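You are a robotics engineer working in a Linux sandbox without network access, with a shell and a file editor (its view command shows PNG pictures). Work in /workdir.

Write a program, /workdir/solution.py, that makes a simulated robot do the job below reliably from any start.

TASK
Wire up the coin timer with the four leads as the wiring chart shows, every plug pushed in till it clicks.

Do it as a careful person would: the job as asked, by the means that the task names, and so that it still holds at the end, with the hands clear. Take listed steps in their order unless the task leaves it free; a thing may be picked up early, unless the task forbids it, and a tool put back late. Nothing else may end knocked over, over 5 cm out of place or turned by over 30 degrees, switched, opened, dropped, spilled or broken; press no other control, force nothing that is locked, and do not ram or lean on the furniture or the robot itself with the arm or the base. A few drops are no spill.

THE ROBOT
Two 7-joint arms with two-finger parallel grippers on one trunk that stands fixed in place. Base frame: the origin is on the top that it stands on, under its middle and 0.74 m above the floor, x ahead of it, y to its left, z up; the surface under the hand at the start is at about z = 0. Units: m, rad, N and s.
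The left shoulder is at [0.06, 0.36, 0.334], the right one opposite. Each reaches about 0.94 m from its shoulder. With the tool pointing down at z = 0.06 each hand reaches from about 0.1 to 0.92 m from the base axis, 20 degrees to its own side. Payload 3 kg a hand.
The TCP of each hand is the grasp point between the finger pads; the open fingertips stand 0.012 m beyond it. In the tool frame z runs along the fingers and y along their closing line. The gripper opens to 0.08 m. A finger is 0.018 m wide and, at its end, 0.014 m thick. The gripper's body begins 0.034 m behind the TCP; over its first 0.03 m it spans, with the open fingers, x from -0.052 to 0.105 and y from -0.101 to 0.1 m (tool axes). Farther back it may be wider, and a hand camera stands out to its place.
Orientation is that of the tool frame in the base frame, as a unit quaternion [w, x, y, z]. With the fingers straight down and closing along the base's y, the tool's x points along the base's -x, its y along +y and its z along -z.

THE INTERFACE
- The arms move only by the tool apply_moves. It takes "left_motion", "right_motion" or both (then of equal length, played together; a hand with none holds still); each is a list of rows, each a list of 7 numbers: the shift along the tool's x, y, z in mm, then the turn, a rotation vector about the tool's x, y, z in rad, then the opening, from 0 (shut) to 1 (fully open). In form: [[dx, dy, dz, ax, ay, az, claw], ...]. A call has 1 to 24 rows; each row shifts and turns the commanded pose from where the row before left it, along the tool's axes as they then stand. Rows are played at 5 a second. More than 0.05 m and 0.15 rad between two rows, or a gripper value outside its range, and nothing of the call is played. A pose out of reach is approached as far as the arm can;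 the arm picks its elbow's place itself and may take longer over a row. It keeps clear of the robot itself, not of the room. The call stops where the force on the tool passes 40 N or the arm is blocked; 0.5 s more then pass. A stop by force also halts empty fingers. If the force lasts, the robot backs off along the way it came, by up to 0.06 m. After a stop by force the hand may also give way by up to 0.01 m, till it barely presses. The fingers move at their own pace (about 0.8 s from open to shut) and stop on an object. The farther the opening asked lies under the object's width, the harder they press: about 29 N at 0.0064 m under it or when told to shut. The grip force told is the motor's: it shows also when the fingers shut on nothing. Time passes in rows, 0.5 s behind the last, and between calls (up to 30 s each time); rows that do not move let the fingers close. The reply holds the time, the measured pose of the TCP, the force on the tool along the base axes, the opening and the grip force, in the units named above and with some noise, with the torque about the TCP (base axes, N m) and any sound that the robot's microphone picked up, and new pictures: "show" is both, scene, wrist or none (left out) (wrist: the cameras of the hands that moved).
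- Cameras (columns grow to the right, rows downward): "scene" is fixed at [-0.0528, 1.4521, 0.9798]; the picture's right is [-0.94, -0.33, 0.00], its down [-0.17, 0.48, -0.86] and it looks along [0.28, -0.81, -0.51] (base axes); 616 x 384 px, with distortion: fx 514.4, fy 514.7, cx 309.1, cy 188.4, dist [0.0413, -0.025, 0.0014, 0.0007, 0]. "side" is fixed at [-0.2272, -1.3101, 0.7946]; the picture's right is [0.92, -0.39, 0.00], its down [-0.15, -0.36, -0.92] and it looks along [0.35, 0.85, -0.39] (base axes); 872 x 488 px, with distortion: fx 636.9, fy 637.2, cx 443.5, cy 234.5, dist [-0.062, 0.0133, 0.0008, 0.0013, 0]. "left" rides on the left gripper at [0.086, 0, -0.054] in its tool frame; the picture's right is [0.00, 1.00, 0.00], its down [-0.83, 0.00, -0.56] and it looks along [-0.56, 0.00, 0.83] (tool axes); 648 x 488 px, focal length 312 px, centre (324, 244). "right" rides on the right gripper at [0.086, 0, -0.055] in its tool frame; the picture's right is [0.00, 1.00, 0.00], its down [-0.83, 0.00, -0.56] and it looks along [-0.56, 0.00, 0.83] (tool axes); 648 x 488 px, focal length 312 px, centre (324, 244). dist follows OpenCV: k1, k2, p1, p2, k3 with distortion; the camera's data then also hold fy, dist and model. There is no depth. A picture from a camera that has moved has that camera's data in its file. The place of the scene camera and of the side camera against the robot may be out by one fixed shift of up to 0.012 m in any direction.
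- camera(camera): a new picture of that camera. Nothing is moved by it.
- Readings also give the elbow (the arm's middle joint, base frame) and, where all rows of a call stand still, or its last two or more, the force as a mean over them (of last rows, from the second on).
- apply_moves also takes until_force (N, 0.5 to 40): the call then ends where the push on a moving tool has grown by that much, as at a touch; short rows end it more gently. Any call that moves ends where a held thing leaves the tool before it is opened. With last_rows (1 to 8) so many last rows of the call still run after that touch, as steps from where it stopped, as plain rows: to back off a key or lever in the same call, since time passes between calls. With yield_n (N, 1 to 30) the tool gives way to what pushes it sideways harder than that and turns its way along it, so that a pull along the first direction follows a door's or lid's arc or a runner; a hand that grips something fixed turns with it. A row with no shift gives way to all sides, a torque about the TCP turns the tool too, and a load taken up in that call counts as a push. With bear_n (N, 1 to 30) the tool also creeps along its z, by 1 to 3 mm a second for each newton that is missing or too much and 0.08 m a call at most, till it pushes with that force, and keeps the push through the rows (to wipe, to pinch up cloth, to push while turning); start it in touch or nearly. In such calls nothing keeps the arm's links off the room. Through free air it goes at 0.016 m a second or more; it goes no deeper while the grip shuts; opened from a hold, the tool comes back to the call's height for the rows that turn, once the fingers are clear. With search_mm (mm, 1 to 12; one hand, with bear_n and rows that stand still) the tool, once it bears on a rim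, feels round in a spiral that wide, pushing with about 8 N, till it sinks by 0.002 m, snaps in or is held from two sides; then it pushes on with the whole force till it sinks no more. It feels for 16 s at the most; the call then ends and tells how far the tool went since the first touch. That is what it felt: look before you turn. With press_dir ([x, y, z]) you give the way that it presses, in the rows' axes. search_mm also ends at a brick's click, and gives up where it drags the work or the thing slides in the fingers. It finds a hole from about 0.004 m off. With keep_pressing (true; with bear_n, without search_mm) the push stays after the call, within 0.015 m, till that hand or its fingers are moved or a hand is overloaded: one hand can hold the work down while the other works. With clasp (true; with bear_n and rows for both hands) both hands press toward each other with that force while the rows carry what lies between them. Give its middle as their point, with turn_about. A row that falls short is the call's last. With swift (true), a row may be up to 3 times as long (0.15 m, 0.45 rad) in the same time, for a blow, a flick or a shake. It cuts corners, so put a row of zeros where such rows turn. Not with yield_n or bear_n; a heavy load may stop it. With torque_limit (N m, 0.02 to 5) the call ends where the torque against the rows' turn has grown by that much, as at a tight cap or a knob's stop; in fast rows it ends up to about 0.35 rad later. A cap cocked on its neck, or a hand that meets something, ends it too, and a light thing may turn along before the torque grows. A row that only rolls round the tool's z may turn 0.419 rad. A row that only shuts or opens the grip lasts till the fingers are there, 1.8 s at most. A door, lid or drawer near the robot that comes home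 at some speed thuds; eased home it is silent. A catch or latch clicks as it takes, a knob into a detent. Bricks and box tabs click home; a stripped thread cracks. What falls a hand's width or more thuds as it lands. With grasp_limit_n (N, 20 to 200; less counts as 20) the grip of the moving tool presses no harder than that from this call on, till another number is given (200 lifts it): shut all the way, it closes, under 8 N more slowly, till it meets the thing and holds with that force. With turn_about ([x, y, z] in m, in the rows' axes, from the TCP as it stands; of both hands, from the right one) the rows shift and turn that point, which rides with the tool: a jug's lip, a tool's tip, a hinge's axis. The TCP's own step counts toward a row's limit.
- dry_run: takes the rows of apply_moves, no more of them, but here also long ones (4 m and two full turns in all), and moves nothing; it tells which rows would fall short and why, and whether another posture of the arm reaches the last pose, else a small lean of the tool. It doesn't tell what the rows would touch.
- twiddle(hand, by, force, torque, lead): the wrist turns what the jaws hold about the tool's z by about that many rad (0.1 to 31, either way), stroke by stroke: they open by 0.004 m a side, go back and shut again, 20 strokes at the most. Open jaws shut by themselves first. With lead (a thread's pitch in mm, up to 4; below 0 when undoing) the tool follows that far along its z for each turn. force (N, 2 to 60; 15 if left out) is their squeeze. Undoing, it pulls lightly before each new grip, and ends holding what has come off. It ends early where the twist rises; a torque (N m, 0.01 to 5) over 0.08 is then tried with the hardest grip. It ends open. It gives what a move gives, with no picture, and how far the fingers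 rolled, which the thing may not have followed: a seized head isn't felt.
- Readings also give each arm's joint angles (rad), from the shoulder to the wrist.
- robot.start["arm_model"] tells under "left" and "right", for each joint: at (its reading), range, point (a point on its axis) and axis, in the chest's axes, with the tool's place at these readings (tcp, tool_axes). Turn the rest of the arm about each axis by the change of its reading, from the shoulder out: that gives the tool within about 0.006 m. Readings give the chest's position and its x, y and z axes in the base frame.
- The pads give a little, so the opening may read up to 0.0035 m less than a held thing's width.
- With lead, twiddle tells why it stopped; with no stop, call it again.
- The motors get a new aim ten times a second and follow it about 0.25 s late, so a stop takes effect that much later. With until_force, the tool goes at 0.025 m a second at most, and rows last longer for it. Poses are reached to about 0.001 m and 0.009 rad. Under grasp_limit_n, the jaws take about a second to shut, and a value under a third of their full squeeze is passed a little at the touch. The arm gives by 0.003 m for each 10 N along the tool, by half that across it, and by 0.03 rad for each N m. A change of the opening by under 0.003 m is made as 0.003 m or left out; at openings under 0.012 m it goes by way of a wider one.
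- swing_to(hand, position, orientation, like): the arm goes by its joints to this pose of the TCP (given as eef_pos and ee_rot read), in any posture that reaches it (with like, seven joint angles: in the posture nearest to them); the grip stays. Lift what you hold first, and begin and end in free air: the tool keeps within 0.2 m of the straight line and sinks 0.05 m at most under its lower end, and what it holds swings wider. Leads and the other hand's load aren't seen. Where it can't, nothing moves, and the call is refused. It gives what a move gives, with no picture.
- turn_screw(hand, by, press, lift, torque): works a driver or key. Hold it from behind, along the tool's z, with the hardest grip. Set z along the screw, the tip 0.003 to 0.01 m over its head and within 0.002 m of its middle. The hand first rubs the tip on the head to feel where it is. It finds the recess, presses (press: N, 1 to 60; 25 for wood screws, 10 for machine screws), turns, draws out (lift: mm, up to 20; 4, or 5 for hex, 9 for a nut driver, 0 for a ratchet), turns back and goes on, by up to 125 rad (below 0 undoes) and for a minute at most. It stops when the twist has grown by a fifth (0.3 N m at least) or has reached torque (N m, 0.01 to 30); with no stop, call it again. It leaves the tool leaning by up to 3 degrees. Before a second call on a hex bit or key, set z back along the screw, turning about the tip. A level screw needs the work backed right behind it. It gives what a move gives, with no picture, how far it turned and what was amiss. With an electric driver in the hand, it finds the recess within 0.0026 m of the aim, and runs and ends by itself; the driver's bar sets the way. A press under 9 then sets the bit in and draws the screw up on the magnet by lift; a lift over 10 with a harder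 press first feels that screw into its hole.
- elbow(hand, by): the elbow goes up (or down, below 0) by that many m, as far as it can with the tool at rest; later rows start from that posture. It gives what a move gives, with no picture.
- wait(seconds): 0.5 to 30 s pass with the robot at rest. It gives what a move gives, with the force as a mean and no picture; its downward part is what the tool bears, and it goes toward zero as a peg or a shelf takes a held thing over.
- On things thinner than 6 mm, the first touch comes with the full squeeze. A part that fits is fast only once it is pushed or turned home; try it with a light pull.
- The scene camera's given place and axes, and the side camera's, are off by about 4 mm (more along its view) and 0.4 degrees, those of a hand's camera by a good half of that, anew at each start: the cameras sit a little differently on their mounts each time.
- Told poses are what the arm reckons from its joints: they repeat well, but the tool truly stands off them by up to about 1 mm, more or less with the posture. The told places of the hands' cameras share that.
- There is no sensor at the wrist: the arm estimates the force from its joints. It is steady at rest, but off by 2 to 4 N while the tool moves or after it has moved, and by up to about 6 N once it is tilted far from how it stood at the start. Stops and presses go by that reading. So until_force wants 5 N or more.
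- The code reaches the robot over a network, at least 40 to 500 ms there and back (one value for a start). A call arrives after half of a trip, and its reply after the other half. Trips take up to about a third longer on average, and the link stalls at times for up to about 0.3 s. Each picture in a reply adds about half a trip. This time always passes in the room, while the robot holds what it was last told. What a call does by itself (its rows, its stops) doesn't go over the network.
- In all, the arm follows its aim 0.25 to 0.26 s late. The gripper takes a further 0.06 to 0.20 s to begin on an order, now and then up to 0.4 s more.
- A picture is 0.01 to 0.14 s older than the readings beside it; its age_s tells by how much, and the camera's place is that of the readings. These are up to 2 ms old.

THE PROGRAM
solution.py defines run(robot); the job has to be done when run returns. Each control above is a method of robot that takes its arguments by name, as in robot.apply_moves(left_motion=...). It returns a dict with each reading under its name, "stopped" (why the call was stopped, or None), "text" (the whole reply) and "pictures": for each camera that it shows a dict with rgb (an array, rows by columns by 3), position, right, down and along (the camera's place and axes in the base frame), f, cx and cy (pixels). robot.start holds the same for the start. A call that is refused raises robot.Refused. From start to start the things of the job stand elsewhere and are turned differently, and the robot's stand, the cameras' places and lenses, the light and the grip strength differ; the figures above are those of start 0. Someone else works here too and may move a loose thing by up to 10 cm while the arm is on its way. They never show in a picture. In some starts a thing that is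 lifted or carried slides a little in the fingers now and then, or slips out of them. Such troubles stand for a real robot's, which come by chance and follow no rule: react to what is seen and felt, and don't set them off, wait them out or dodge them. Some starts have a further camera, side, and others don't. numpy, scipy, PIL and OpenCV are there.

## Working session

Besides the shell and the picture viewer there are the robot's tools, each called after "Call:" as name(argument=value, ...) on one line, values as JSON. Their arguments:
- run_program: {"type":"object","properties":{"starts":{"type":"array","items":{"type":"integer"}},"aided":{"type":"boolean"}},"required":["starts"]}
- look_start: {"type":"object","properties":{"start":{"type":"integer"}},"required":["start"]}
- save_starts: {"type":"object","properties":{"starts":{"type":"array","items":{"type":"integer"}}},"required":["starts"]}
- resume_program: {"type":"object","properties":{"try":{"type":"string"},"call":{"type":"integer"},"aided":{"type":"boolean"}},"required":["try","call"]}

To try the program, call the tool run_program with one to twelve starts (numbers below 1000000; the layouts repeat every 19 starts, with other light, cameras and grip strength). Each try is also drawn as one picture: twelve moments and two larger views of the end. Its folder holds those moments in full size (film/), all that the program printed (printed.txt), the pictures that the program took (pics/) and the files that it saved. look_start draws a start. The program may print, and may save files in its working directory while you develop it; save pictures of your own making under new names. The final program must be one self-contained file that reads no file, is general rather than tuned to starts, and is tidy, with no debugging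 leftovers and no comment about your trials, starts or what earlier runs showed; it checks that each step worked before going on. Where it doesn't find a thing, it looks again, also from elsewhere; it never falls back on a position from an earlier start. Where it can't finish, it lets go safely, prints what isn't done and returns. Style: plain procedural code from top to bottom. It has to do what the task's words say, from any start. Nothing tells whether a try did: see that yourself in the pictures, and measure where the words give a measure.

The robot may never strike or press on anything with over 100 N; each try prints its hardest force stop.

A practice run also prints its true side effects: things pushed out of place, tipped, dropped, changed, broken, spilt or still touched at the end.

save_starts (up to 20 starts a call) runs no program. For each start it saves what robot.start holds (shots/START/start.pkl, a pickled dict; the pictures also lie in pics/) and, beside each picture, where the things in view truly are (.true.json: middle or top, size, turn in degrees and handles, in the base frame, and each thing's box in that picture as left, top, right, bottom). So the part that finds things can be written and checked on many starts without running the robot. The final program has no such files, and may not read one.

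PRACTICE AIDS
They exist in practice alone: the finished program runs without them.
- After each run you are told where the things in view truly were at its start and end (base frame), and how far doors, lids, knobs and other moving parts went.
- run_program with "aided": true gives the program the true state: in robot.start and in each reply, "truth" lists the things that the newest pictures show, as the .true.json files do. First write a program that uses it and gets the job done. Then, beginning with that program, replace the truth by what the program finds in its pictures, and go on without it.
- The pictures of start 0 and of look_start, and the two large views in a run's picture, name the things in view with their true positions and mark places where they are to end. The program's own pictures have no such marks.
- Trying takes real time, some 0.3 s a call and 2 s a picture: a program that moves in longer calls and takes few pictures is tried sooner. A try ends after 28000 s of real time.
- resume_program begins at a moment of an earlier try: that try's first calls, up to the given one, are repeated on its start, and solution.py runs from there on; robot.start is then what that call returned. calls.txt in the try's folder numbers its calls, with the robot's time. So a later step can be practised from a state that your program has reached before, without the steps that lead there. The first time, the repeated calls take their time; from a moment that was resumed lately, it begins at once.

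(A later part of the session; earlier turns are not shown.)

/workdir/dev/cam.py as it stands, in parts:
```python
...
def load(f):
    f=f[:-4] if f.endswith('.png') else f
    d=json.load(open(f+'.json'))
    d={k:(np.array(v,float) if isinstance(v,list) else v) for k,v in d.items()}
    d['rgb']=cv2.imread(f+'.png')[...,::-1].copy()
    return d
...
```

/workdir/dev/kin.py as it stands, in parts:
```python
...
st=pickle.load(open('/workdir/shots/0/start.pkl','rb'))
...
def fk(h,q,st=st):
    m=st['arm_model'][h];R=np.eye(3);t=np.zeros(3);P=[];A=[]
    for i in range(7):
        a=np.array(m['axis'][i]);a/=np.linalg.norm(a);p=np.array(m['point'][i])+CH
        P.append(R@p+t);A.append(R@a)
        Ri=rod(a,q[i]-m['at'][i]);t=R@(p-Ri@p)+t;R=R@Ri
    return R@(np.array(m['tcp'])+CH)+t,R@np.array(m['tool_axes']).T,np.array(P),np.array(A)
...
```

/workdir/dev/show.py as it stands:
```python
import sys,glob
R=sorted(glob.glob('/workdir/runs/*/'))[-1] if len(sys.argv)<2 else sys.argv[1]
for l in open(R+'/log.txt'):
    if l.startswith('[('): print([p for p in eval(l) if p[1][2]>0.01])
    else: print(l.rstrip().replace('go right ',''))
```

Call:
run_program(starts=[0], aided=true)

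```text
start 0: the program ran to its end; ended at 29 s after 25 calls; force stops 0; side effects: none; picture: runs/007_start0/film.png
truly, at the start (base frame, m): green lead middle [0.263, 0.317, 0.003]; green plug middle [0.362, 0.394, 0.007], turned -81.0 degrees; green plug middle [0.382, 0.275, 0.007], turned -81.0 degrees; red lead middle [0.283, 0.088, 0.003]; red plug middle [0.398, 0.135, 0.007], turned -97.0 degrees; red plug middle [0.384, 0.016, 0.007], turned -97.0 degrees; blue lead middle [0.28, -0.008, 0.004]; blue plug middle [0.375, 0.071, 0.007], turned -79.0 degrees; blue plug middle [0.398, -0.047, 0.007], turned -79.0 degrees; yellow lead middle [0.26, -0.194, 0.003]; yellow plug middle [0.361, -0.12, 0.007], turned -83.0 degrees; yellow plug middle [0.377, -0.239, 0.007], turned -83.0 degrees; wiring chart middle [0.641, 0.073, 0.163], turned -87.0 degrees
truly, at the end (base frame, m): green lead middle [0.263, 0.317, 0.003]; green plug middle [0.362, 0.394, 0.007], turned -81.0 degrees; green plug middle [0.382, 0.275, 0.007], turned -81.0 degrees; red lead middle [0.283, 0.088, 0.003]; red plug middle [0.398, 0.135, 0.007], turned -97.0 degrees; red plug middle [0.384, 0.016, 0.007], turned -97.0 degrees; blue lead middle [0.295, 0.04, 0.016]; blue plug middle [0.375, 0.075, 0.007], turned -101.0 degrees; blue plug middle [0.426, 0.018, 0.043], turned -90.0 degrees; yellow lead middle [0.26, -0.194, 0.003]; yellow plug middle [0.361, -0.12, 0.007], turned -83.0 degrees; yellow plug middle [0.377, -0.239, 0.007], turned -83.0 degrees; tall bamboo middle [0.365, -0.33, 0.099], turned -55.0 degrees; purple kale rosette middle [0.29, -0.345, 0.044], turned -90.0 degrees; bamboo stand middle [0.33, -0.385, 0.014], turned -90.0 degrees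; short bamboo middle [0.365, -0.385, 0.069], turned -140.0 degrees
```

```bash
cd /workdir; python3 dev/show.py
```

```text
t 1.7 [ 0.45   -0.1399  0.3898] err [ 0.   0.1 -0.2] [ 0. -2.  0.] F [1.0, 1.1, 1.2] w 0.0801 0.0
go left t 4.5 [0.4394 0.4202 0.1997] err [-0.6  0.2 -0.3] [-0. -3. -3.] F [1.9, 0.9, 0.6] w 0.0801 0.1
t 6.6 [0.3594 0.0005 0.2003] err [-0.6  0.5  0.3] [0. 0. 0.] F [1.5, 0.5, 0.3] w 0.0245 0.0
{'stopped': None, 'text': 'every row is in reach', 'every row is in reach': '', 'pictures': {}}
{'stopped': None, 'text': 'every row is in reach', 'every row is in reach': '', 'pictures': {}}
{'stopped': None, 'text': 'right hand would fall short: row 3 (row 3: the arm would meet the other arm; short by 0.107 m and 0.122 rad; no clear posture reaches the last pose from here)', 'right hand would fall short': 'row 3 (row 3: the arm would meet the other arm; short by 0.107 m and 0.122 rad; no clear posture reaches the last pose from here)', 'pictures': {}}
{'stopped': None, 'text': 'every row is in reach', 'every row is in reach': '', 'pictures': {}}
t 10.2 [ 0.3686 -0.0519  0.0765] err [0.  0.8 0.3] [ 2.  4. -1.] F [2.0, -1.7, 0.4] w 0.0325 0.0
t 11.2 [ 0.3887 -0.0491  0.0358] err [ 0.5 -0.2 -0.4] [-0.  5.  1.] F [0.6, 0.4, -0.2] w 0.0325 0.0
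t 12.3 [ 0.3885 -0.0485  0.0164] err [0.3 0.4 0.2] [2. 6. 1.] F [0.3, 1.6, 0.0] w 0.0325 0.1
t 13.8 [ 0.3883 -0.0485  0.0164] err [0.1 0.4 0.2] [ 4. -3.  2.] F [-0.1, -0.4, 0.2] w 0.0154 28.8
t 14.9 [ 0.3881 -0.0489  0.0513] err [-0.1  0.   0.1] [ 3. -3. -0.] F [1.4, 0.4, -0.3] w 0.0154 29.3
[('b', [0.398, -0.047, 0.042], -79.0, 90)]
t 16.4 [0.3758 0.0228 0.0512] err [-0.2  0.8  0. ] [ 2. -2.  1.] F [0.1, 0.3, 0.6] w 0.0154 28.7
t 17.5 [0.4048 0.0217 0.0512] err [-0.2 -0.3  0. ] [ 3. -2.  3.] F [-0.9, 1.1, 0.0] w 0.0154 29.2
['time: 17.5', 'right_joint angles: [1.787, 0.684, -0.845, 2.478, -0.278, -0.084, 1.408]', "right joints allow a turn about the tool's z of: [1.745, -5.934]"]
['time: 23.2', 'right_joint angles: [1.726, 0.663, -0.819, 2.461, -0.286, -0.065, 1.374]', "right joints allow a turn about the tool's z of: [1.92, -5.76]", 'the right tool went since the first touch: [0.0095, -0.0031, 0.0013]', 'heard: snap', 'stopped in row 5 (right hand): it sank and bears again, or is held from two sides; the commanded pose is now the measured one']
search right t 23.2 [0.4165 0.0181 0.0521] err [11.5 -3.9  0.9] [-4. 16.  1.] F [-1.4, 0.2, -0.3] w 0.0154 29.6 stopped in row 5 (right hand): it sank and bears again, or is held from two sides; the com ['the right tool went since the first touch: [0.0095, -0.0031, 0.0013]', 'heard: snap']
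dict_keys(['stopped', 'text', 'time', 'left_eef_pos', 'left_ee_rot', 'left_force', 'left_mean force', 'left_moment', 'left_width', 'left_finger_force', 'left_joint angles', 'left_elbow', 'right_eef_pos', 'right_ee_rot', 'right_force', 'right_mean force', 'right_moment', 'right_width', 'right_finger_force', 'right_joint angles', 'right_elbow', "right joints allow a turn about the tool's z of", 'the right tool went since the first touch', 'chest position', 'chest axes', 'heard', 'stopped in row 5 (right hand)', 'truth', 'pictures'])
[('b', [0.426, 0.018, 0.043], -90.0, 88)]
t 24.5 [0.4167 0.0176 0.0522] err [ 0.2 -0.5  0.1] [ 2. -2. -1.] F [0.9, -0.1, -0.1] w 0.0283 0.0
t 25.6 [0.3963 0.018  0.0922] err [-0.2 -0.1  0.1] [ 2. -2.  1.] F [0.5, 1.6, -0.1] w 0.0283 0.1
[('b', [0.426, 0.018, 0.043], -90.0, 88)]
t 27.1 [ 0.3299 -0.1236  0.0773] err [-0.1  0.2  0.8] [ 5. -3. -1.] F [-0.2, 0.0, 0.2] w 0.0283 0.1
['time: 27.1', 'right_joint angles: [2.112, 0.623, -1.187, 2.995, -0.325, -0.469, 1.293]', "right joints allow a turn about the tool's z of: [1.745, -1.047]"]
t 28.8 [ 0.3452 -0.1208  0.0302] err [-3.8  0.2 14.2] [-2.  0. -0.] F [0.1, 0.7, -1.0] w 0.0283 0.1
['time: 28.8', 'right_joint angles: [1.758, 0.705, -0.794, 2.897, -0.065, -0.576, 1.103]', 'right hand out of reach, approached as far as the arm can: row 6 (row 6: joint 6 at its end (1 is at the shoulder); short by 0.006 m and 0.0 rad)', "right joints allow a turn about the tool's z of: [1.222, -4.887]"]
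```

```bash
cd /workdir/dev; cat > t4.py <<'E'
from kin import *
def tool(yaw=0,pitch=0,roll=0):
    return Rot.from_euler('ZXY',[yaw,roll,-pitch],degrees=True).as_matrix()@np.diag([-1.,1,-1])
def track(h,q,p1,R1,W=np.ones(7),n=20):
    m=st['arm_model'][h];lo,hi=np.array(m['range']).T
    q=np.array(q,float);p0,R0=fk(h,q)[:2];rv=Rot.from_matrix(R0.T@R1).as_rotvec()
    for s in np.linspace(0,1,n+1)[1:]:
        p=p0+s*(np.array(p1)-p0);R=R0@Rot.from_rotvec(rv*s).as_matrix()
        for k in range(3):
            x,Rx,P,A=fk(h,q);e=np.r_[p-x,Rot.from_matrix(R@Rx.T).as_rotvec()]
            J=np.vstack([np.cross(A,x-P).T,A.T])*W
            q=np.clip(q+W*(J.T@np.linalg.solve(J@J.T+1e-6*np.eye(6),e)),lo,hi)
    return q
np.set_printoptions(precision=2,suppress=True,linewidth=150)
if __name__=='__main__':
  q=st['right_joint angles']
  for p,R,obs in [([0.45,-0.1585,0.395],tool(),[0.333, -0.377, 0.127, 2.302, 0.049, 1.211, 0.436]),([0.42,0.08,0.36],tool(0,-22),[0.497, 0.218, 0.326, 1.703, 0.206, 1.496, 0.785]),([0.33,0.05,0.25],tool(0,12),[0.583, -0.113, 0.443, 2.45, -0.197, 0.693, 1.168]),([0.33,0.05,0.13],tool(0,12),[0.581, 0.19, 0.393, 2.475, -0.592, 0.44, 1.499]),([.4,-.25,.35],tool(),[0.377, -0.618, -0.056, 2.611, -0.033, 1.143, 0.342])]:
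    q=track('right',q,p,R);print(q,np.array(obs))
  q=st['right_joint angles']
  for p,R in [([0.45,-0.14,0.39],tool()),([.36,0,.2],tool()),([0.3686,-0.0527,0.0762],tool(11,30)),([0.388,-0.049,0.0162],tool(11,30)),([0.388,-0.049,0.051],tool(11,30)),([0.376,0.022,0.051],tool(0,30)),([0.405,0.022,0.051],tool(0,30))]:
    q=track('right',q,p,R);print(q)
  print([1.787, 0.684, -0.845, 2.478, -0.278, -0.084, 1.408])
  print(track('right',[1.726, 0.663, -0.819, 2.461, -0.286, -0.065, 1.374],[0.33,-0.1238,0.0765],tool(7,30)),[2.112, 0.623, -1.187, 2.995, -0.325, -0.469, 1.293])
  print(track('right',[0.457, -0.368, 0.332, 2.759, 0.175, 0.738, 0.641],[.36,-.12,.12],tool(0,25)),[-0.902, -0.204, 1.489, 2.787, -1.391, 0.047, 2.0])
E
python3 t4.py
```

```text
[ 0.34 -0.37  0.12  2.3   0.05  1.22  0.44] [ 0.33 -0.38  0.13  2.3   0.05  1.21  0.44]
[0.51 0.22 0.31 1.7  0.21 1.5  0.78] [0.5  0.22 0.33 1.7  0.21 1.5  0.79]
[ 0.6  -0.11  0.43  2.45 -0.21  0.69  1.18] [ 0.58 -0.11  0.44  2.45 -0.2   0.69  1.17]
[ 0.6   0.19  0.37  2.47 -0.6   0.44  1.5 ] [ 0.58  0.19  0.39  2.48 -0.59  0.44  1.5 ]
[ 0.37 -0.61 -0.06  2.61 -0.03  1.15  0.34] [ 0.38 -0.62 -0.06  2.61 -0.03  1.14  0.34]
[ 0.36 -0.34  0.14  2.28  0.05  1.2   0.47]
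[ 0.49 -0.03  0.39  2.48  0.02  0.68  0.86]
[ 0.43  0.25  0.29  2.55 -1.95  0.34  2.08]
[-0.44  0.9   1.04  2.52 -2.18  0.93  2.08]
[-0.52  0.84  1.15  2.56 -2.09  0.91  2.08]
[-0.4   1.25  1.29  2.42 -2.05  1.39  2.08]
[-0.42  1.26  1.28  2.37 -2.06  1.36  2.06]
[1.787, 0.684, -0.845, 2.478, -0.278, -0.084, 1.408]
[ 2.1   0.61 -1.17  2.99 -0.29 -0.46  1.26] [2.112, 0.623, -1.187, 2.995, -0.325, -0.469, 1.293]
[-0.85 -0.35  1.51  2.88 -0.88 -0.09  1.6 ] [-0.902, -0.204, 1.489, 2.787, -1.391, 0.047, 2.0]
```

```bash
cd /workdir/dev; cat > bk.py <<'E'
import numpy as np,pickle
from scipy.spatial.transform import Rotation as Rot
st=pickle.load(open('/workdir/shots/0/start.pkl','rb'))
CH=np.array([0,0,.334])
np.set_printoptions(precision=2,suppress=True,linewidth=170)
def tool(yaw=0,pitch=0,roll=0):
    return Rot.from_euler('ZXY',[yaw,roll,-pitch],degrees=True).as_matrix()@np.diag([-1.,1,-1])
def fk(h,Q):
    m=st['arm_model'][h];N=len(Q);R=np.tile(np.eye(3),(N,1,1));t=np.zeros((N,3));P=[];A=[]
    for i in range(7):
        a=np.array(m['axis'][i]);a/=np.linalg.norm(a);p=np.array(m['point'][i])+CH
        P.append(R@p+t);A.append(R@a)
        K=np.cross(np.eye(3),a);d=(Q[:,i]-m['at'][i])[:,None,None]
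        R=R@(np.eye(3)+np.sin(d)*K+(1-np.cos(d))*K@K);t=P[-1]-R@p
    return R@(np.array(m['tcp'])+CH)+t,R@np.array(m['tool_axes']).T,np.stack(P,1),np.stack(A,1)
def solve(h,Q,p,R,it=3,clip=True):
    lo,hi=np.array(st['arm_model'][h]['range']).T
    for k in range(it):
        x,Rx,P,A=fk(h,Q)
        e=np.c_[p-x,Rot.from_matrix(R@Rx.transpose(0,2,1)).as_rotvec()]
        J=np.concatenate([np.cross(A,x[:,None]-P),A],2)
        dq=(J@np.linalg.solve(J.transpose(0,2,1)@J+1e-5*np.eye(6),e[...,None]))[...,0]
        dq*=np.minimum(1,.4/(np.abs(dq).max(1,keepdims=True)+1e-9))
        Q=Q+dq
        if clip: Q=np.clip(Q,lo,hi)
    return Q,np.linalg.norm(e,axis=1),np.minimum(Q-lo,hi-Q).min(1)
if __name__=='__main__':
    h='right';lo,hi=np.array(st['arm_model'][h]['range']).T
    rng=np.random.default_rng(0)
    for p,R in [((.41,.36,.05),tool(0,30)),((.41,.1,.05),tool(0,30)),((.40,0,.05),tool(0,30)),((.35,-.12,.016),tool(0,30)),((.30,.1,.016),tool(30,30)),((.30,.1,.016),tool(-30,30))]:
        Q=lo+(hi-lo)*rng.random((1500,7));Q,e,m=solve(h,Q,np.array(p),R,40)
        ok=(e<1e-3)&(m>.05)&(Q[:,0]>-1)&(Q[:,1]>-.5);Q=Q[ok];m=m[ok];P=fk(h,Q)[2]
        print(p);seen=[]
        for i in np.argsort(Q[:,0]):
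            if P[i,3,2]<.4 or abs(Q[i,2])>1.8 or any(np.abs(Q[i]-s).max()<.35 for s in seen): continue
            seen.append(Q[i]);print('  ',Q[i],round(m[i],2),'elbow',P[i,3],'wrist',P[i,4])
E
python3 bk.py
```

```text
(0.41, 0.36, 0.05)
(0.41, 0.1, 0.05)
   [ 1.26  0.58 -0.35  2.16 -1.07  0.28  2.02] 0.06 elbow [ 0.16 -0.14  0.56] wrist [0.34 0.02 0.25]
   [ 1.44  0.91 -0.38  1.59  2.75 -0.52 -1.59] 0.05 elbow [ 0.13 -0.07  0.47] wrist [0.31 0.19 0.23]
   [ 1.54  0.65 -0.61  2.21 -0.72  0.16  1.78] 0.29 elbow [ 0.11 -0.12  0.54] wrist [0.32 0.01 0.24]
   [ 1.65  1.03 -0.79  1.58 -2.8  -0.52 -2.18] 0.06 elbow [ 0.09 -0.06  0.45] wrist [0.35 0.17 0.25]
   [ 1.7   0.72 -0.72  2.25 -0.32  0.1   1.48] 0.6 elbow [ 0.08 -0.1   0.53] wrist [0.3  0.01 0.23]
   [ 1.79  0.77 -0.75  2.26  0.05  0.09  1.2 ] 0.66 elbow [ 0.06 -0.09  0.52] wrist [0.28 0.02 0.21]
   [ 1.87  0.83 -0.78  2.24  0.4   0.11  0.92] 0.68 elbow [ 0.04 -0.08  0.5 ] wrist [0.26 0.03 0.2 ]
   [ 1.98  0.93 -0.85  2.19  0.81  0.18  0.62] 0.76 elbow [ 0.   -0.07  0.48] wrist [0.24 0.05 0.19]
   [ 2.16  1.16 -1.02  2.14  1.24  0.39  0.37] 0.57 elbow [-0.05 -0.07  0.42] wrist [0.24 0.07 0.19]
(0.4, 0, 0.05)
   [ 1.21  0.65 -0.04  2.2   1.73 -0.46 -0.62] 0.11 elbow [ 0.15 -0.12  0.54] wrist [0.23 0.05 0.19]
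   [ 1.48  0.7  -0.34  2.12  2.11 -0.32 -0.93] 0.25 elbow [ 0.11 -0.1   0.53] wrist [0.25 0.07 0.2 ]
   [ 1.57  0.74 -0.48  2.05  2.49 -0.29 -1.3 ] 0.29 elbow [ 0.1  -0.09  0.52] wrist [0.28 0.08 0.22]
   [ 1.71  0.82 -0.84  2.01 -2.74 -0.28 -2.39] 0.12 elbow [ 0.08 -0.09  0.51] wrist [0.35 0.06 0.26]
   [ 1.75  0.66 -0.93  2.46 -0.95 -0.09  1.98] 0.1 elbow [ 0.08 -0.12  0.55] wrist [ 0.33 -0.08  0.25]
   [ 1.77  0.86 -0.98  2.08 -2.31 -0.3  -2.83] 0.28 elbow [ 0.07 -0.08  0.51] wrist [0.37 0.03 0.27]
   [ 1.79  0.68 -0.92  2.51 -0.6  -0.12  1.67] 0.4 elbow [ 0.07 -0.11  0.55] wrist [ 0.3  -0.09  0.23]
   [ 1.81  0.68 -0.86  2.54 -0.22 -0.13  1.36] 0.45 elbow [ 0.06 -0.11  0.55] wrist [ 0.28 -0.09  0.22]
   [ 1.81  0.68 -0.75  2.53  0.38 -0.13  0.85] 0.45 elbow [ 0.06 -0.11  0.54] wrist [ 0.25 -0.07  0.2 ]
   [ 1.82  0.7  -0.69  2.49  0.74 -0.11  0.54] 0.46 elbow [ 0.05 -0.1   0.53] wrist [ 0.23 -0.05  0.19]
   [ 1.87  0.75 -0.7   2.43  1.11 -0.07  0.23] 0.51 elbow [ 0.03 -0.09  0.52] wrist [ 0.22 -0.02  0.19]
   [ 1.87  0.96 -1.13  2.18 -1.86 -0.39 -3.23] 0.19 elbow [ 0.05 -0.07  0.49] wrist [ 0.37 -0.01  0.27]
   [ 2.14  0.99 -0.94  2.36  1.54  0.22 -0.02] 0.67 elbow [-0.04 -0.08  0.47] wrist [0.22 0.   0.19]
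(0.35, -0.12, 0.016)
   [ 0.17  0.4   0.48  2.64 -2.15  0.55 -3.59] 0.06 elbow [ 0.24 -0.29  0.6 ] wrist [ 0.32 -0.16  0.23]
   [ 0.54  0.36  0.14  2.62 -2.18  0.44 -3.48] 0.17 elbow [ 0.22 -0.25  0.6 ] wrist [ 0.32 -0.15  0.24]
   [ 0.9   0.37 -0.19  2.59 -2.22  0.35 -3.36] 0.29 elbow [ 0.19 -0.22  0.6 ] wrist [ 0.32 -0.14  0.24]
   [ 1.28  0.44 -0.53  2.55 -2.32  0.23 -3.15] 0.49 elbow [ 0.16 -0.18  0.59] wrist [ 0.32 -0.12  0.24]
   [ 1.59  0.57 -0.75  2.48 -2.58  0.1  -2.73] 0.28 elbow [ 0.11 -0.14  0.57] wrist [ 0.32 -0.08  0.24]
   [ 1.62  0.68 -0.58  2.84  0.27 -0.52  0.94] 0.06 elbow [ 0.09 -0.11  0.54] wrist [ 0.2  -0.19  0.17]
   [ 1.81  0.78 -0.83  2.85 -0.12 -0.51  1.32] 0.07 elbow [ 0.06 -0.09  0.52] wrist [ 0.23 -0.21  0.18]
   [ 1.97  0.82 -0.8   2.46  2.67  0.08 -1.28] 0.19 elbow [ 0.01 -0.09  0.51] wrist [ 0.22 -0.04  0.18]
   [ 2.1   0.91 -0.83  2.51  2.43  0.15 -0.92] 0.43 elbow [-0.03 -0.08  0.48] wrist [ 0.2  -0.05  0.17]
   [ 2.3   1.08 -0.91  2.58  2.23  0.32 -0.55] 0.45 elbow [-0.09 -0.09  0.44] wrist [ 0.18 -0.07  0.16]
(0.3, 0.1, 0.016)
   [-0.16  1.23  1.15  2.35 -2.2   1.13  1.89] 0.19 elbow [ 0.38 -0.33  0.41] wrist [ 0.27 -0.01  0.21]
   [ 1.26  0.71  0.12  2.3   1.11 -0.51 -0.33] 0.07 elbow [ 0.13 -0.1   0.52] wrist [0.13 0.04 0.15]
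   [ 1.49  0.63 -0.45  2.16 -2.06  0.06 -3.59] 0.06 elbow [ 0.12 -0.12  0.55] wrist [0.29 0.05 0.23]
   [ 1.54  0.69 -0.18  2.38  0.85 -0.38  0.03] 0.19 elbow [ 0.08 -0.1   0.52] wrist [0.15 0.01 0.15]
   [ 1.69  0.71 -0.38  2.44  0.51 -0.34  0.4 ] 0.24 elbow [ 0.06 -0.09  0.52] wrist [ 0.17 -0.02  0.15]
   [ 1.69  0.73 -0.62  2.06 -2.37 -0.07 -3.14] 0.49 elbow [ 0.08 -0.1   0.52] wrist [0.28 0.09 0.24]
   [ 1.74  0.77 -0.63  2.   -2.69 -0.11 -2.76] 0.17 elbow [ 0.06 -0.09  0.51] wrist [0.26 0.11 0.24]
   [ 1.79  0.73 -0.54  2.47  0.16 -0.32  0.75] 0.25 elbow [ 0.04 -0.09  0.52] wrist [ 0.19 -0.03  0.16]
   [ 1.82  0.81 -0.54  1.99  2.77 -0.11 -1.81] 0.09 elbow [ 0.03 -0.08  0.5 ] wrist [0.18 0.13 0.21]
   [ 1.87  0.77 -0.7   2.46 -0.2  -0.32  1.1 ] 0.25 elbow [ 0.03 -0.09  0.52] wrist [ 0.22 -0.04  0.18]
   [ 1.92  0.84 -0.56  2.07  2.32 -0.06 -1.28] 0.52 elbow [ 0.01 -0.08  0.49] wrist [0.15 0.11 0.18]
   [ 1.94  0.84 -0.84  2.43 -0.58 -0.34  1.48] 0.23 elbow [ 0.02 -0.08  0.5 ] wrist [ 0.25 -0.03  0.19]
   [ 2.04  0.96 -1.    2.34 -0.98 -0.42  1.93] 0.15 elbow [-0.01 -0.07  0.48] wrist [ 0.27 -0.01  0.21]
   [ 2.09  0.91 -0.69  2.16  2.05  0.06 -0.89] 0.63 elbow [-0.04 -0.08  0.48] wrist [0.13 0.08 0.17]
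   [ 2.42  1.2  -0.97  2.25  1.96  0.39 -0.53] 0.44 elbow [-0.13 -0.1   0.41] wrist [0.13 0.05 0.16]
(0.3, 0.1, 0.016)
   [ 0.13  1.18  1.15  2.1  -1.66  1.49 -3.58] 0.07 elbow [ 0.35 -0.24  0.42] wrist [0.25 0.09 0.24]
   [ 0.42  0.82  0.8   2.11 -1.37  1.12 -3.59] 0.05 elbow [ 0.28 -0.2   0.51] wrist [0.25 0.08 0.23]
   [ 1.92  0.74 -0.68  2.22 -0.13  0.47  1.99] 0.08 elbow [ 0.02 -0.1   0.52] wrist [0.2  0.07 0.21]
   [ 2.1   0.86 -0.81  2.21  0.22  0.48  1.75] 0.33 elbow [-0.03 -0.09  0.5 ] wrist [0.18 0.07 0.2 ]
   [ 2.26  1.03 -0.94  2.19  0.6   0.56  1.49] 0.59 elbow [-0.08 -0.09  0.45] wrist [0.16 0.08 0.19]
```

```bash
cd /workdir/dev; cat > t5.py <<'E'
from bk import *
rng=np.random.default_rng(0)
def best(h,p,R,N=300):
    lo,hi=np.array(st['arm_model'][h]['range']).T
    Q=lo+(hi-lo)*rng.random((N,7));Q,e,m=solve(h,Q,np.array(p),R,40)
    P=fk(h,Q)[2]
    ok=(e<1e-3)&(P[:,3,2]>.3)&(np.abs(Q[:,1])<1.6)
    if not ok.any(): return -1,None,None
    i=np.argmax(np.where(ok,m,-1));return m[i],Q[i],P[i]
for h,ys in (('right',(.21,.26,.31,.36,.41,.46)),('left',(.11,.16,.21,.26,.31,.36,.41,.46))):
  for pitch in (30,15):
    for y in ys:
        m,q,P=best(h,(.40,y,.051),tool(0,pitch));print(h,pitch,y,round(m,2),q,None if P is None else P[3])
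E
python3 t5.py
```

```text
right 30 0.21 0.82 [ 1.77  0.91 -0.7   1.9   0.09  0.33  1.25] [ 0.05 -0.07  0.48]
right 30 0.26 0.73 [ 1.74  1.   -0.69  1.7   0.12  0.45  1.26] [ 0.06 -0.06  0.45]
right 30 0.31 0.67 [ 1.62  1.06 -0.59  1.45 -0.01  0.58  1.35] [ 0.09 -0.05  0.43]
right 30 0.36 0.55 [ 1.5   1.18 -0.47  1.13 -0.11  0.75  1.41] [ 0.12 -0.04  0.39]
right 30 0.41 -1 None None
right 30 0.46 -1 None None
right 15 0.21 0.94 [ 1.49  0.79 -0.45  1.84  0.15  0.47  1.05] [ 0.12 -0.09  0.5 ]
right 15 0.26 0.87 [ 1.36  0.85 -0.3   1.63 -0.03  0.58  1.2 ] [ 0.14 -0.08  0.48]
right 15 0.31 0.75 [ 1.32  0.98 -0.25  1.37 -0.06  0.71  1.24] [ 0.15 -0.07  0.44]
right 15 0.36 0.58 [ 1.19  1.15 -0.03  1.   -0.28  0.91  1.34] [ 0.18 -0.06  0.39]
right 15 0.41 -1 None None
right 15 0.46 -1 None None
left 30 0.11 0.56 [ 2.    0.83 -0.89  2.48  2.18  0.12 -0.83] [0.01 0.09 0.51]
left 30 0.16 0.44 [-1.05 -0.91  2.14  2.59  2.27  0.29 -0.9 ] [-0.02  0.08  0.49]
left 30 0.21 0.38 [ 1.99  0.84 -1.03  2.66  2.44  0.32 -1.21] [0.02 0.09 0.51]
left 30 0.26 0.3 [ 1.86  0.76 -1.06  2.71  2.56  0.36 -1.52] [0.06 0.1  0.54]
left 30 0.31 0.26 [-1.39 -0.74  2.04  2.77  2.57  0.46 -1.68] [0.09 0.11 0.54]
left 30 0.36 0.24 [-1.6  -0.63  2.02  2.8   2.58  0.5  -1.93] [0.14 0.15 0.57]
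left 30 0.41 0.27 [-2.04 -0.4   2.13  2.77  2.59  0.44 -2.35] [0.2  0.24 0.61]
left 30 0.46 0.3 [ 1.19 -0.86 -2.06  2.74 -2.49  0.43  1.34] [0.03 0.63 0.51]
left 15 0.11 0.48 [ 2.05  0.82 -1.05  2.56  1.6   0.44 -0.37] [0.   0.1  0.52]
left 15 0.16 0.43 [ 1.32  0.41 -0.44  2.6   1.59 -0.04 -0.67] [0.14 0.18 0.59]
left 15 0.21 0.49 [ 1.02  0.38 -0.29  2.54  2.13 -0.08 -1.39] [0.18 0.21 0.6 ]
left 15 0.26 0.46 [ 0.86  0.35 -0.31  2.55  2.4  -0.06 -1.84] [0.2  0.24 0.6 ]
left 15 0.31 0.44 [ 0.72  0.31 -0.32  2.59  2.4  -0.01 -1.99] [0.21 0.27 0.61]
left 15 0.36 0.43 [ 0.44  0.29 -0.22  2.61  2.41  0.   -2.18] [0.22 0.31 0.61]
left 15 0.41 0.44 [ 0.03  0.28  0.    2.59  2.41 -0.01 -2.39] [0.23 0.36 0.62]
left 15 0.46 0.45 [-0.3   0.29  0.18  2.59  2.25 -0.02 -2.39] [0.22 0.39 0.61]
```

```bash
cd /workdir; ls; ls dev; cat dev/lib1.py; cat dev/bk.py; cat dev/cam.py; ls runs
```

```text
dev
pics
runs
shots
solution.py
start0
bk.py
cam.py
kin.py
lib0.py
lib1.py
m0.jpg
m1.jpg
m_left.jpg
m_right.jpg
m_scene.jpg
m_side.jpg
mont.py
s.png
sheet.py
show.py
t1.py
t2.py
t3.py
t4.py
t5.py
import numpy as np, cv2, pickle, time
from scipy.spatial.transform import Rotation as Rot
LOG=open('log.txt','w')
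def log(*a): print(*a,file=LOG,flush=True)
def pose(r,h):
    q=r[h+'_ee_rot']
    return np.array(r[h+'_eef_pos'],float), Rot.from_quat([q[1],q[2],q[3],q[0]]).as_matrix()
def tool(yaw=0,pitch=0,roll=0):
    return Rot.from_euler('ZXY',[yaw,roll,-pitch],degrees=True).as_matrix()@np.diag([-1.,1,-1])
def rows_to(p0,R0,p1,R1,claw,step=0.04,turn=0.13,n=None):
    rv=Rot.from_matrix(R0.T@R1).as_rotvec()
    n=n or max(1,int(np.ceil(max(np.linalg.norm(p1-p0)/step,np.linalg.norm(rv)/turn))))
    rows=[];R=R0
    for i in range(n):
        rows.append([*(R.T@(p1-p0)/n*1000),*(rv/n),claw]); R=R@Rot.from_rotvec(rv/n).as_matrix()
    return [[float(v) for v in r] for r in rows]
class A: pass
S=A()
def init(robot):
    S.robot=robot;S.r=robot.start;S.cmd={h:pose(S.r,h) for h in ('left','right')};S.claw={h:S.r[h+'_width']/0.08 for h in ('left','right')}
def rep(tag,h,p,R):
    p1,R1=pose(S.r,h)
    extra=[l for l in S.r['text'].split('\n') if not l.startswith(('left','right','time','chest','stopped'))]
    log(tag,h,'t',S.r['time'],p1,'err',np.round((p1-p)*1000,1),np.round(Rot.from_matrix(R1@R.T).as_rotvec()*1000),'F',S.r[h+'_force'],'w',S.r[h+'_width'],S.r[h+'_finger_force'],(S.r['stopped'] or '')[:90],extra or '')
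def go(h,p,R=None,claw=None,step=0.04,turn=0.13,n=None,meas=False,**kw):
    p0,R0=pose(S.r,h) if meas else S.cmd[h]
    p=np.array(p,float);R=S.cmd[h][1] if R is None else R
    claw=min(1,S.claw[h]) if claw is None else claw;S.claw[h]=claw
    rows=rows_to(p0,R0,p,R,claw,step,turn,n)
    S.cmd[h]=(p,R)
    for i in range(0,len(rows),24):
        S.r=S.robot.apply_moves(**{h+'_motion':rows[i:i+24]},**kw)
        if S.r['stopped']: S.cmd[h]=pose(S.r,h);break
    rep('go',h,p,R)
    return S.r
def shot(c):
    r=S.robot.camera(camera=c);S.truth=r.get('truth')
    return r['pictures'][c]

def hd(a): return np.array([np.cos(np.radians(a)),np.sin(np.radians(a)),0])
def pick(h,c,yaw,front,pitch=30,back=0.025):
    R=tool(yaw,pitch);p=np.array([*c,0.0162])+hd(yaw)*(front-back)
    go(h,p+[0,0,0.06]-hd(yaw)*0.02,R,claw=0.4);shot(h)
    go(h,p+[0,0,0.02],R)
    go(h,p,R,step=0.007);shot(h)
    go(h,p,R,claw=0,n=2)
    go(h,p+[0,0,0.035],R,step=0.015);shot(h)
def plugs():
    return [(t['name'][0],t['centre'],t['yaw'],t['tilt']) for t in S.truth['things'] if 'plug' in t['name']] if isinstance(S.truth,dict) else [(t['name'][0],t['centre'],t['yaw'],t['tilt']) for t in S.truth if 'plug' in t['name']]
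import numpy as np,pickle
from scipy.spatial.transform import Rotation as Rot
st=pickle.load(open('/workdir/shots/0/start.pkl','rb'))
CH=np.array([0,0,.334])
np.set_printoptions(precision=2,suppress=True,linewidth=170)
def tool(yaw=0,pitch=0,roll=0):
    return Rot.from_euler('ZXY',[yaw,roll,-pitch],degrees=True).as_matrix()@np.diag([-1.,1,-1])
def fk(h,Q):
    m=st['arm_model'][h];N=len(Q);R=np.tile(np.eye(3),(N,1,1));t=np.zeros((N,3));P=[];A=[]
    for i in range(7):
        a=np.array(m['axis'][i]);a/=np.linalg.norm(a);p=np.array(m['point'][i])+CH
        P.append(R@p+t);A.append(R@a)
        K=np.cross(np.eye(3),a);d=(Q[:,i]-m['at'][i])[:,None,None]
        R=R@(np.eye(3)+np.sin(d)*K+(1-np.cos(d))*K@K);t=P[-1]-R@p
    return R@(np.array(m['tcp'])+CH)+t,R@np.array(m['tool_axes']).T,np.stack(P,1),np.stack(A,1)
def solve(h,Q,p,R,it=3,clip=True):
    lo,hi=np.array(st['arm_model'][h]['range']).T
    for k in range(it):
        x,Rx,P,A=fk(h,Q)
        e=np.c_[p-x,Rot.from_matrix(R@Rx.transpose(0,2,1)).as_rotvec()]
        J=np.concatenate([np.cross(A,x[:,None]-P),A],2)
        dq=(J@np.linalg.solve(J.transpose(0,2,1)@J+1e-5*np.eye(6),e[...,None]))[...,0]
        dq*=np.minimum(1,.4/(np.abs(dq).max(1,keepdims=True)+1e-9))
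        Q=Q+dq
        if clip: Q=np.clip(Q,lo,hi)
    return Q,np.linalg.norm(e,axis=1),np.minimum(Q-lo,hi-Q).min(1)
if __name__=='__main__':
    h='right';lo,hi=np.array(st['arm_model'][h]['range']).T
    rng=np.random.default_rng(0)
    for p,R in [((.41,.36,.05),tool(0,30)),((.41,.1,.05),tool(0,30)),((.40,0,.05),tool(0,30)),((.35,-.12,.016),tool(0,30)),((.30,.1,.016),tool(30,30)),((.30,.1,.016),tool(-30,30))]:
        Q=lo+(hi-lo)*rng.random((1500,7));Q,e,m=solve(h,Q,np.array(p),R,40)
        ok=(e<1e-3)&(m>.05)&(Q[:,0]>-1)&(Q[:,1]>-.5);Q=Q[ok];m=m[ok];P=fk(h,Q)[2]
        print(p);seen=[]
        for i in np.argsort(Q[:,0]):
            if P[i,3,2]<.4 or abs(Q[i,2])>1.8 or any(np.abs(Q[i]-s).max()<.35 for s in seen): continue
            seen.append(Q[i]);print('  ',Q[i],round(m[i],2),'elbow',P[i,3],'wrist',P[i,4])
import numpy as np, cv2, json
def load(f):
    f=f[:-4] if f.endswith('.png') else f
    d=json.load(open(f+'.json'))
    d={k:(np.array(v,float) if isinstance(v,list) else v) for k,v in d.items()}
    d['rgb']=cv2.imread(f+'.png')[...,::-1].copy()
    return d
def proj(c,P):
    d=np.asarray(P,float)-c['position']
    z=d@c['along']
    return np.stack([c['cx']+c['f']*(d@c['right'])/z,c['cy']+c['f']*(d@c['down'])/z],-1)
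def ray(c,uv):
    uv=np.asarray(uv,float)
    return c['along']+((uv[...,0:1]-c['cx'])*c['right']+(uv[...,1:2]-c['cy'])*c['down'])/c['f']
def warp(c,O,U,V,w,h):
    g=np.mgrid[0:h,0:w].astype(float)
    P=np.array(O)+g[1][...,None]*np.array(U)+g[0][...,None]*np.array(V)
    uv=proj(c,P).astype(np.float32)
    return cv2.remap(c['rgb'],uv[...,0],uv[...,1],cv2.INTER_CUBIC)
def tri(obs):
    A=np.zeros((3,3));b=np.zeros(3)
    for c,uv in obs:
        d=ray(c,uv);d/=np.linalg.norm(d);M=np.eye(3)-np.outer(d,d);A+=M;b+=M@c['position']
    return np.linalg.solve(A,b)
002_start0
003_start0
003_start1
003_start10
003_start11
003_start2
003_start3
003_start4
003_start5
003_start6
003_start7
003_start8
003_start9
004_start12
004_start13
004_start14
004_start15
004_start16
004_start17
004_start18
005_start0
006_start0
007_start0
```

```bash
cd /workdir; cat solution.py | tail -80; cat shots/0/*.true.json 2>/dev/null | head -c 3000; ls shots/0 shots/0/pics
```

```text
import numpy as np, cv2, pickle, time
from scipy.spatial.transform import Rotation as Rot
LOG=open('log.txt','w')
def log(*a): print(*a,file=LOG,flush=True)
def pose(r,h):
    q=r[h+'_ee_rot']
    return np.array(r[h+'_eef_pos'],float), Rot.from_quat([q[1],q[2],q[3],q[0]]).as_matrix()
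def tool(yaw=0,pitch=0,roll=0):
    return Rot.from_euler('ZXY',[yaw,roll,-pitch],degrees=True).as_matrix()@np.diag([-1.,1,-1])
def rows_to(p0,R0,p1,R1,claw,step=0.04,turn=0.13,n=None):
    rv=Rot.from_matrix(R0.T@R1).as_rotvec()
    n=n or max(1,int(np.ceil(max(np.linalg.norm(p1-p0)/step,np.linalg.norm(rv)/turn))))
    rows=[];R=R0
    for i in range(n):
        rows.append([*(R.T@(p1-p0)/n*1000),*(rv/n),claw]); R=R@Rot.from_rotvec(rv/n).as_matrix()
    return [[float(v) for v in r] for r in rows]
class A: pass
S=A()
def init(robot):
    S.robot=robot;S.r=robot.start;S.cmd={h:pose(S.r,h) for h in ('left','right')};S.claw={h:S.r[h+'_width']/0.08 for h in ('left','right')}
def rep(tag,h,p,R):
    p1,R1=pose(S.r,h)
    extra=[l for l in S.r['text'].split('\n') if not l.startswith(('left','right','time','chest','stopped'))]
    log(tag,h,'t',S.r['time'],p1,'err',np.round((p1-p)*1000,1),np.round(Rot.from_matrix(R1@R.T).as_rotvec()*1000),'F',S.r[h+'_force'],'w',S.r[h+'_width'],S.r[h+'_finger_force'],(S.r['stopped'] or '')[:90],extra or '')
def go(h,p,R=None,claw=None,step=0.04,turn=0.13,n=None,meas=False,**kw):
    p0,R0=pose(S.r,h) if meas else S.cmd[h]
    p=np.array(p,float);R=S.cmd[h][1] if R is None else R
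    claw=min(1,S.claw[h]) if claw is None else claw;S.claw[h]=claw
    rows=rows_to(p0,R0,p,R,claw,step,turn,n)
    S.cmd[h]=(p,R)
    for i in range(0,len(rows),24):
        S.r=S.robot.apply_moves(**{h+'_motion':rows[i:i+24]},**kw)
        if S.r['stopped']: S.cmd[h]=pose(S.r,h);break
    rep('go',h,p,R)
    return S.r
def shot(c):
    r=S.robot.camera(camera=c);S.truth=r.get('truth')
    return r['pictures'][c]

def hd(a): return np.array([np.cos(np.radians(a)),np.sin(np.radians(a)),0])
def pick(h,c,yaw,front,pitch=30,back=0.025):
    R=tool(yaw,pitch);p=np.array([*c,0.0162])+hd(yaw)*(front-back)
    go(h,p+[0,0,0.06]-hd(yaw)*0.02,R,claw=0.4);shot(h)
    go(h,p+[0,0,0.02],R)
    go(h,p,R,step=0.007);shot(h)
    go(h,p,R,claw=0,n=2)
    go(h,p+[0,0,0.035],R,step=0.015);shot(h)
def plugs():
    return [(t['name'][0],t['centre'],t['yaw'],t['tilt']) for t in S.truth['things'] if 'plug' in t['name']] if isinstance(S.truth,dict) else [(t['name'][0],t['centre'],t['yaw'],t['tilt']) for t in S.truth if 'plug' in t['name']]
def brief(t): return [l for l in t.split('\n') if not l.startswith(('left_','right_e','right_f','right_m','right_w','chest'))]
def run(robot):
    init(robot)
    go('right',[0.45,-0.14,0.39],tool())
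    go('left',[0.44,0.42,0.2],tool(-75,20))
    go('right',[0.36,0.0,0.2],tool(),claw=0.3)
    h='right'
    for tgt,R in [([0.349,-0.121,0.016],tool(7,30)),([0.30,-0.25,0.016],tool(7,30)),([0.41,0.45,0.05],tool(0,30)),([0.41,-0.18,0.05],tool(0,30))]:
        r=robot.dry_run(right_motion=rows_to(*S.cmd[h],np.array(tgt),R,0.3,n=3));log({k:v for k,v in r.items() if k not in('truth',)})
    for c,yaw,front,tip,y in [((0.398,-0.047),11,0.015,0.008,0.022)]:
        pick(h,c,yaw,front);log(plugs())
        R=tool(0,30);z=0.042+0.0162-0.007;x0=0.441-0.025
        go(h,[x0-0.04,y,z],R,step=0.02)
        go(h,[x0-tip-0.003,y,z],R,step=0.01);log(brief(S.r['text']))
        S.r=robot.apply_moves(right_motion=[[0,0,0,0,0,0,0]]*5,bear_n=20,search_mm=4,press_dir=[float(v) for v in R.T@[1,0,0]]);log(brief(S.r['text']));rep('search',h,*S.cmd[h]);log(S.r.keys())
        shot(h);shot('left');log(plugs())
        S.cmd[h]=pose(S.r,h);p=S.cmd[h][0]
        go(h,p,R,claw=0.35,n=3)
        go(h,p+[-0.02,0,0.04],R,step=0.015);shot(h);log(plugs())
    go(h,[0.33,-0.1238,0.0765],tool(7,30));log(brief(S.r['text']))
    go(h,[0.349,-0.121,0.016],tool(7,30),step=0.01);log(brief(S.r['text']))
shots/0:
pics
start.pkl

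shots/0/pics:
000_left.json
000_left.png
000_left.true.json
000_right.json
000_right.png
000_right.true.json
000_scene.json
000_scene.png
000_scene.true.json
000_side.json
000_side.png
000_side.true.json
```

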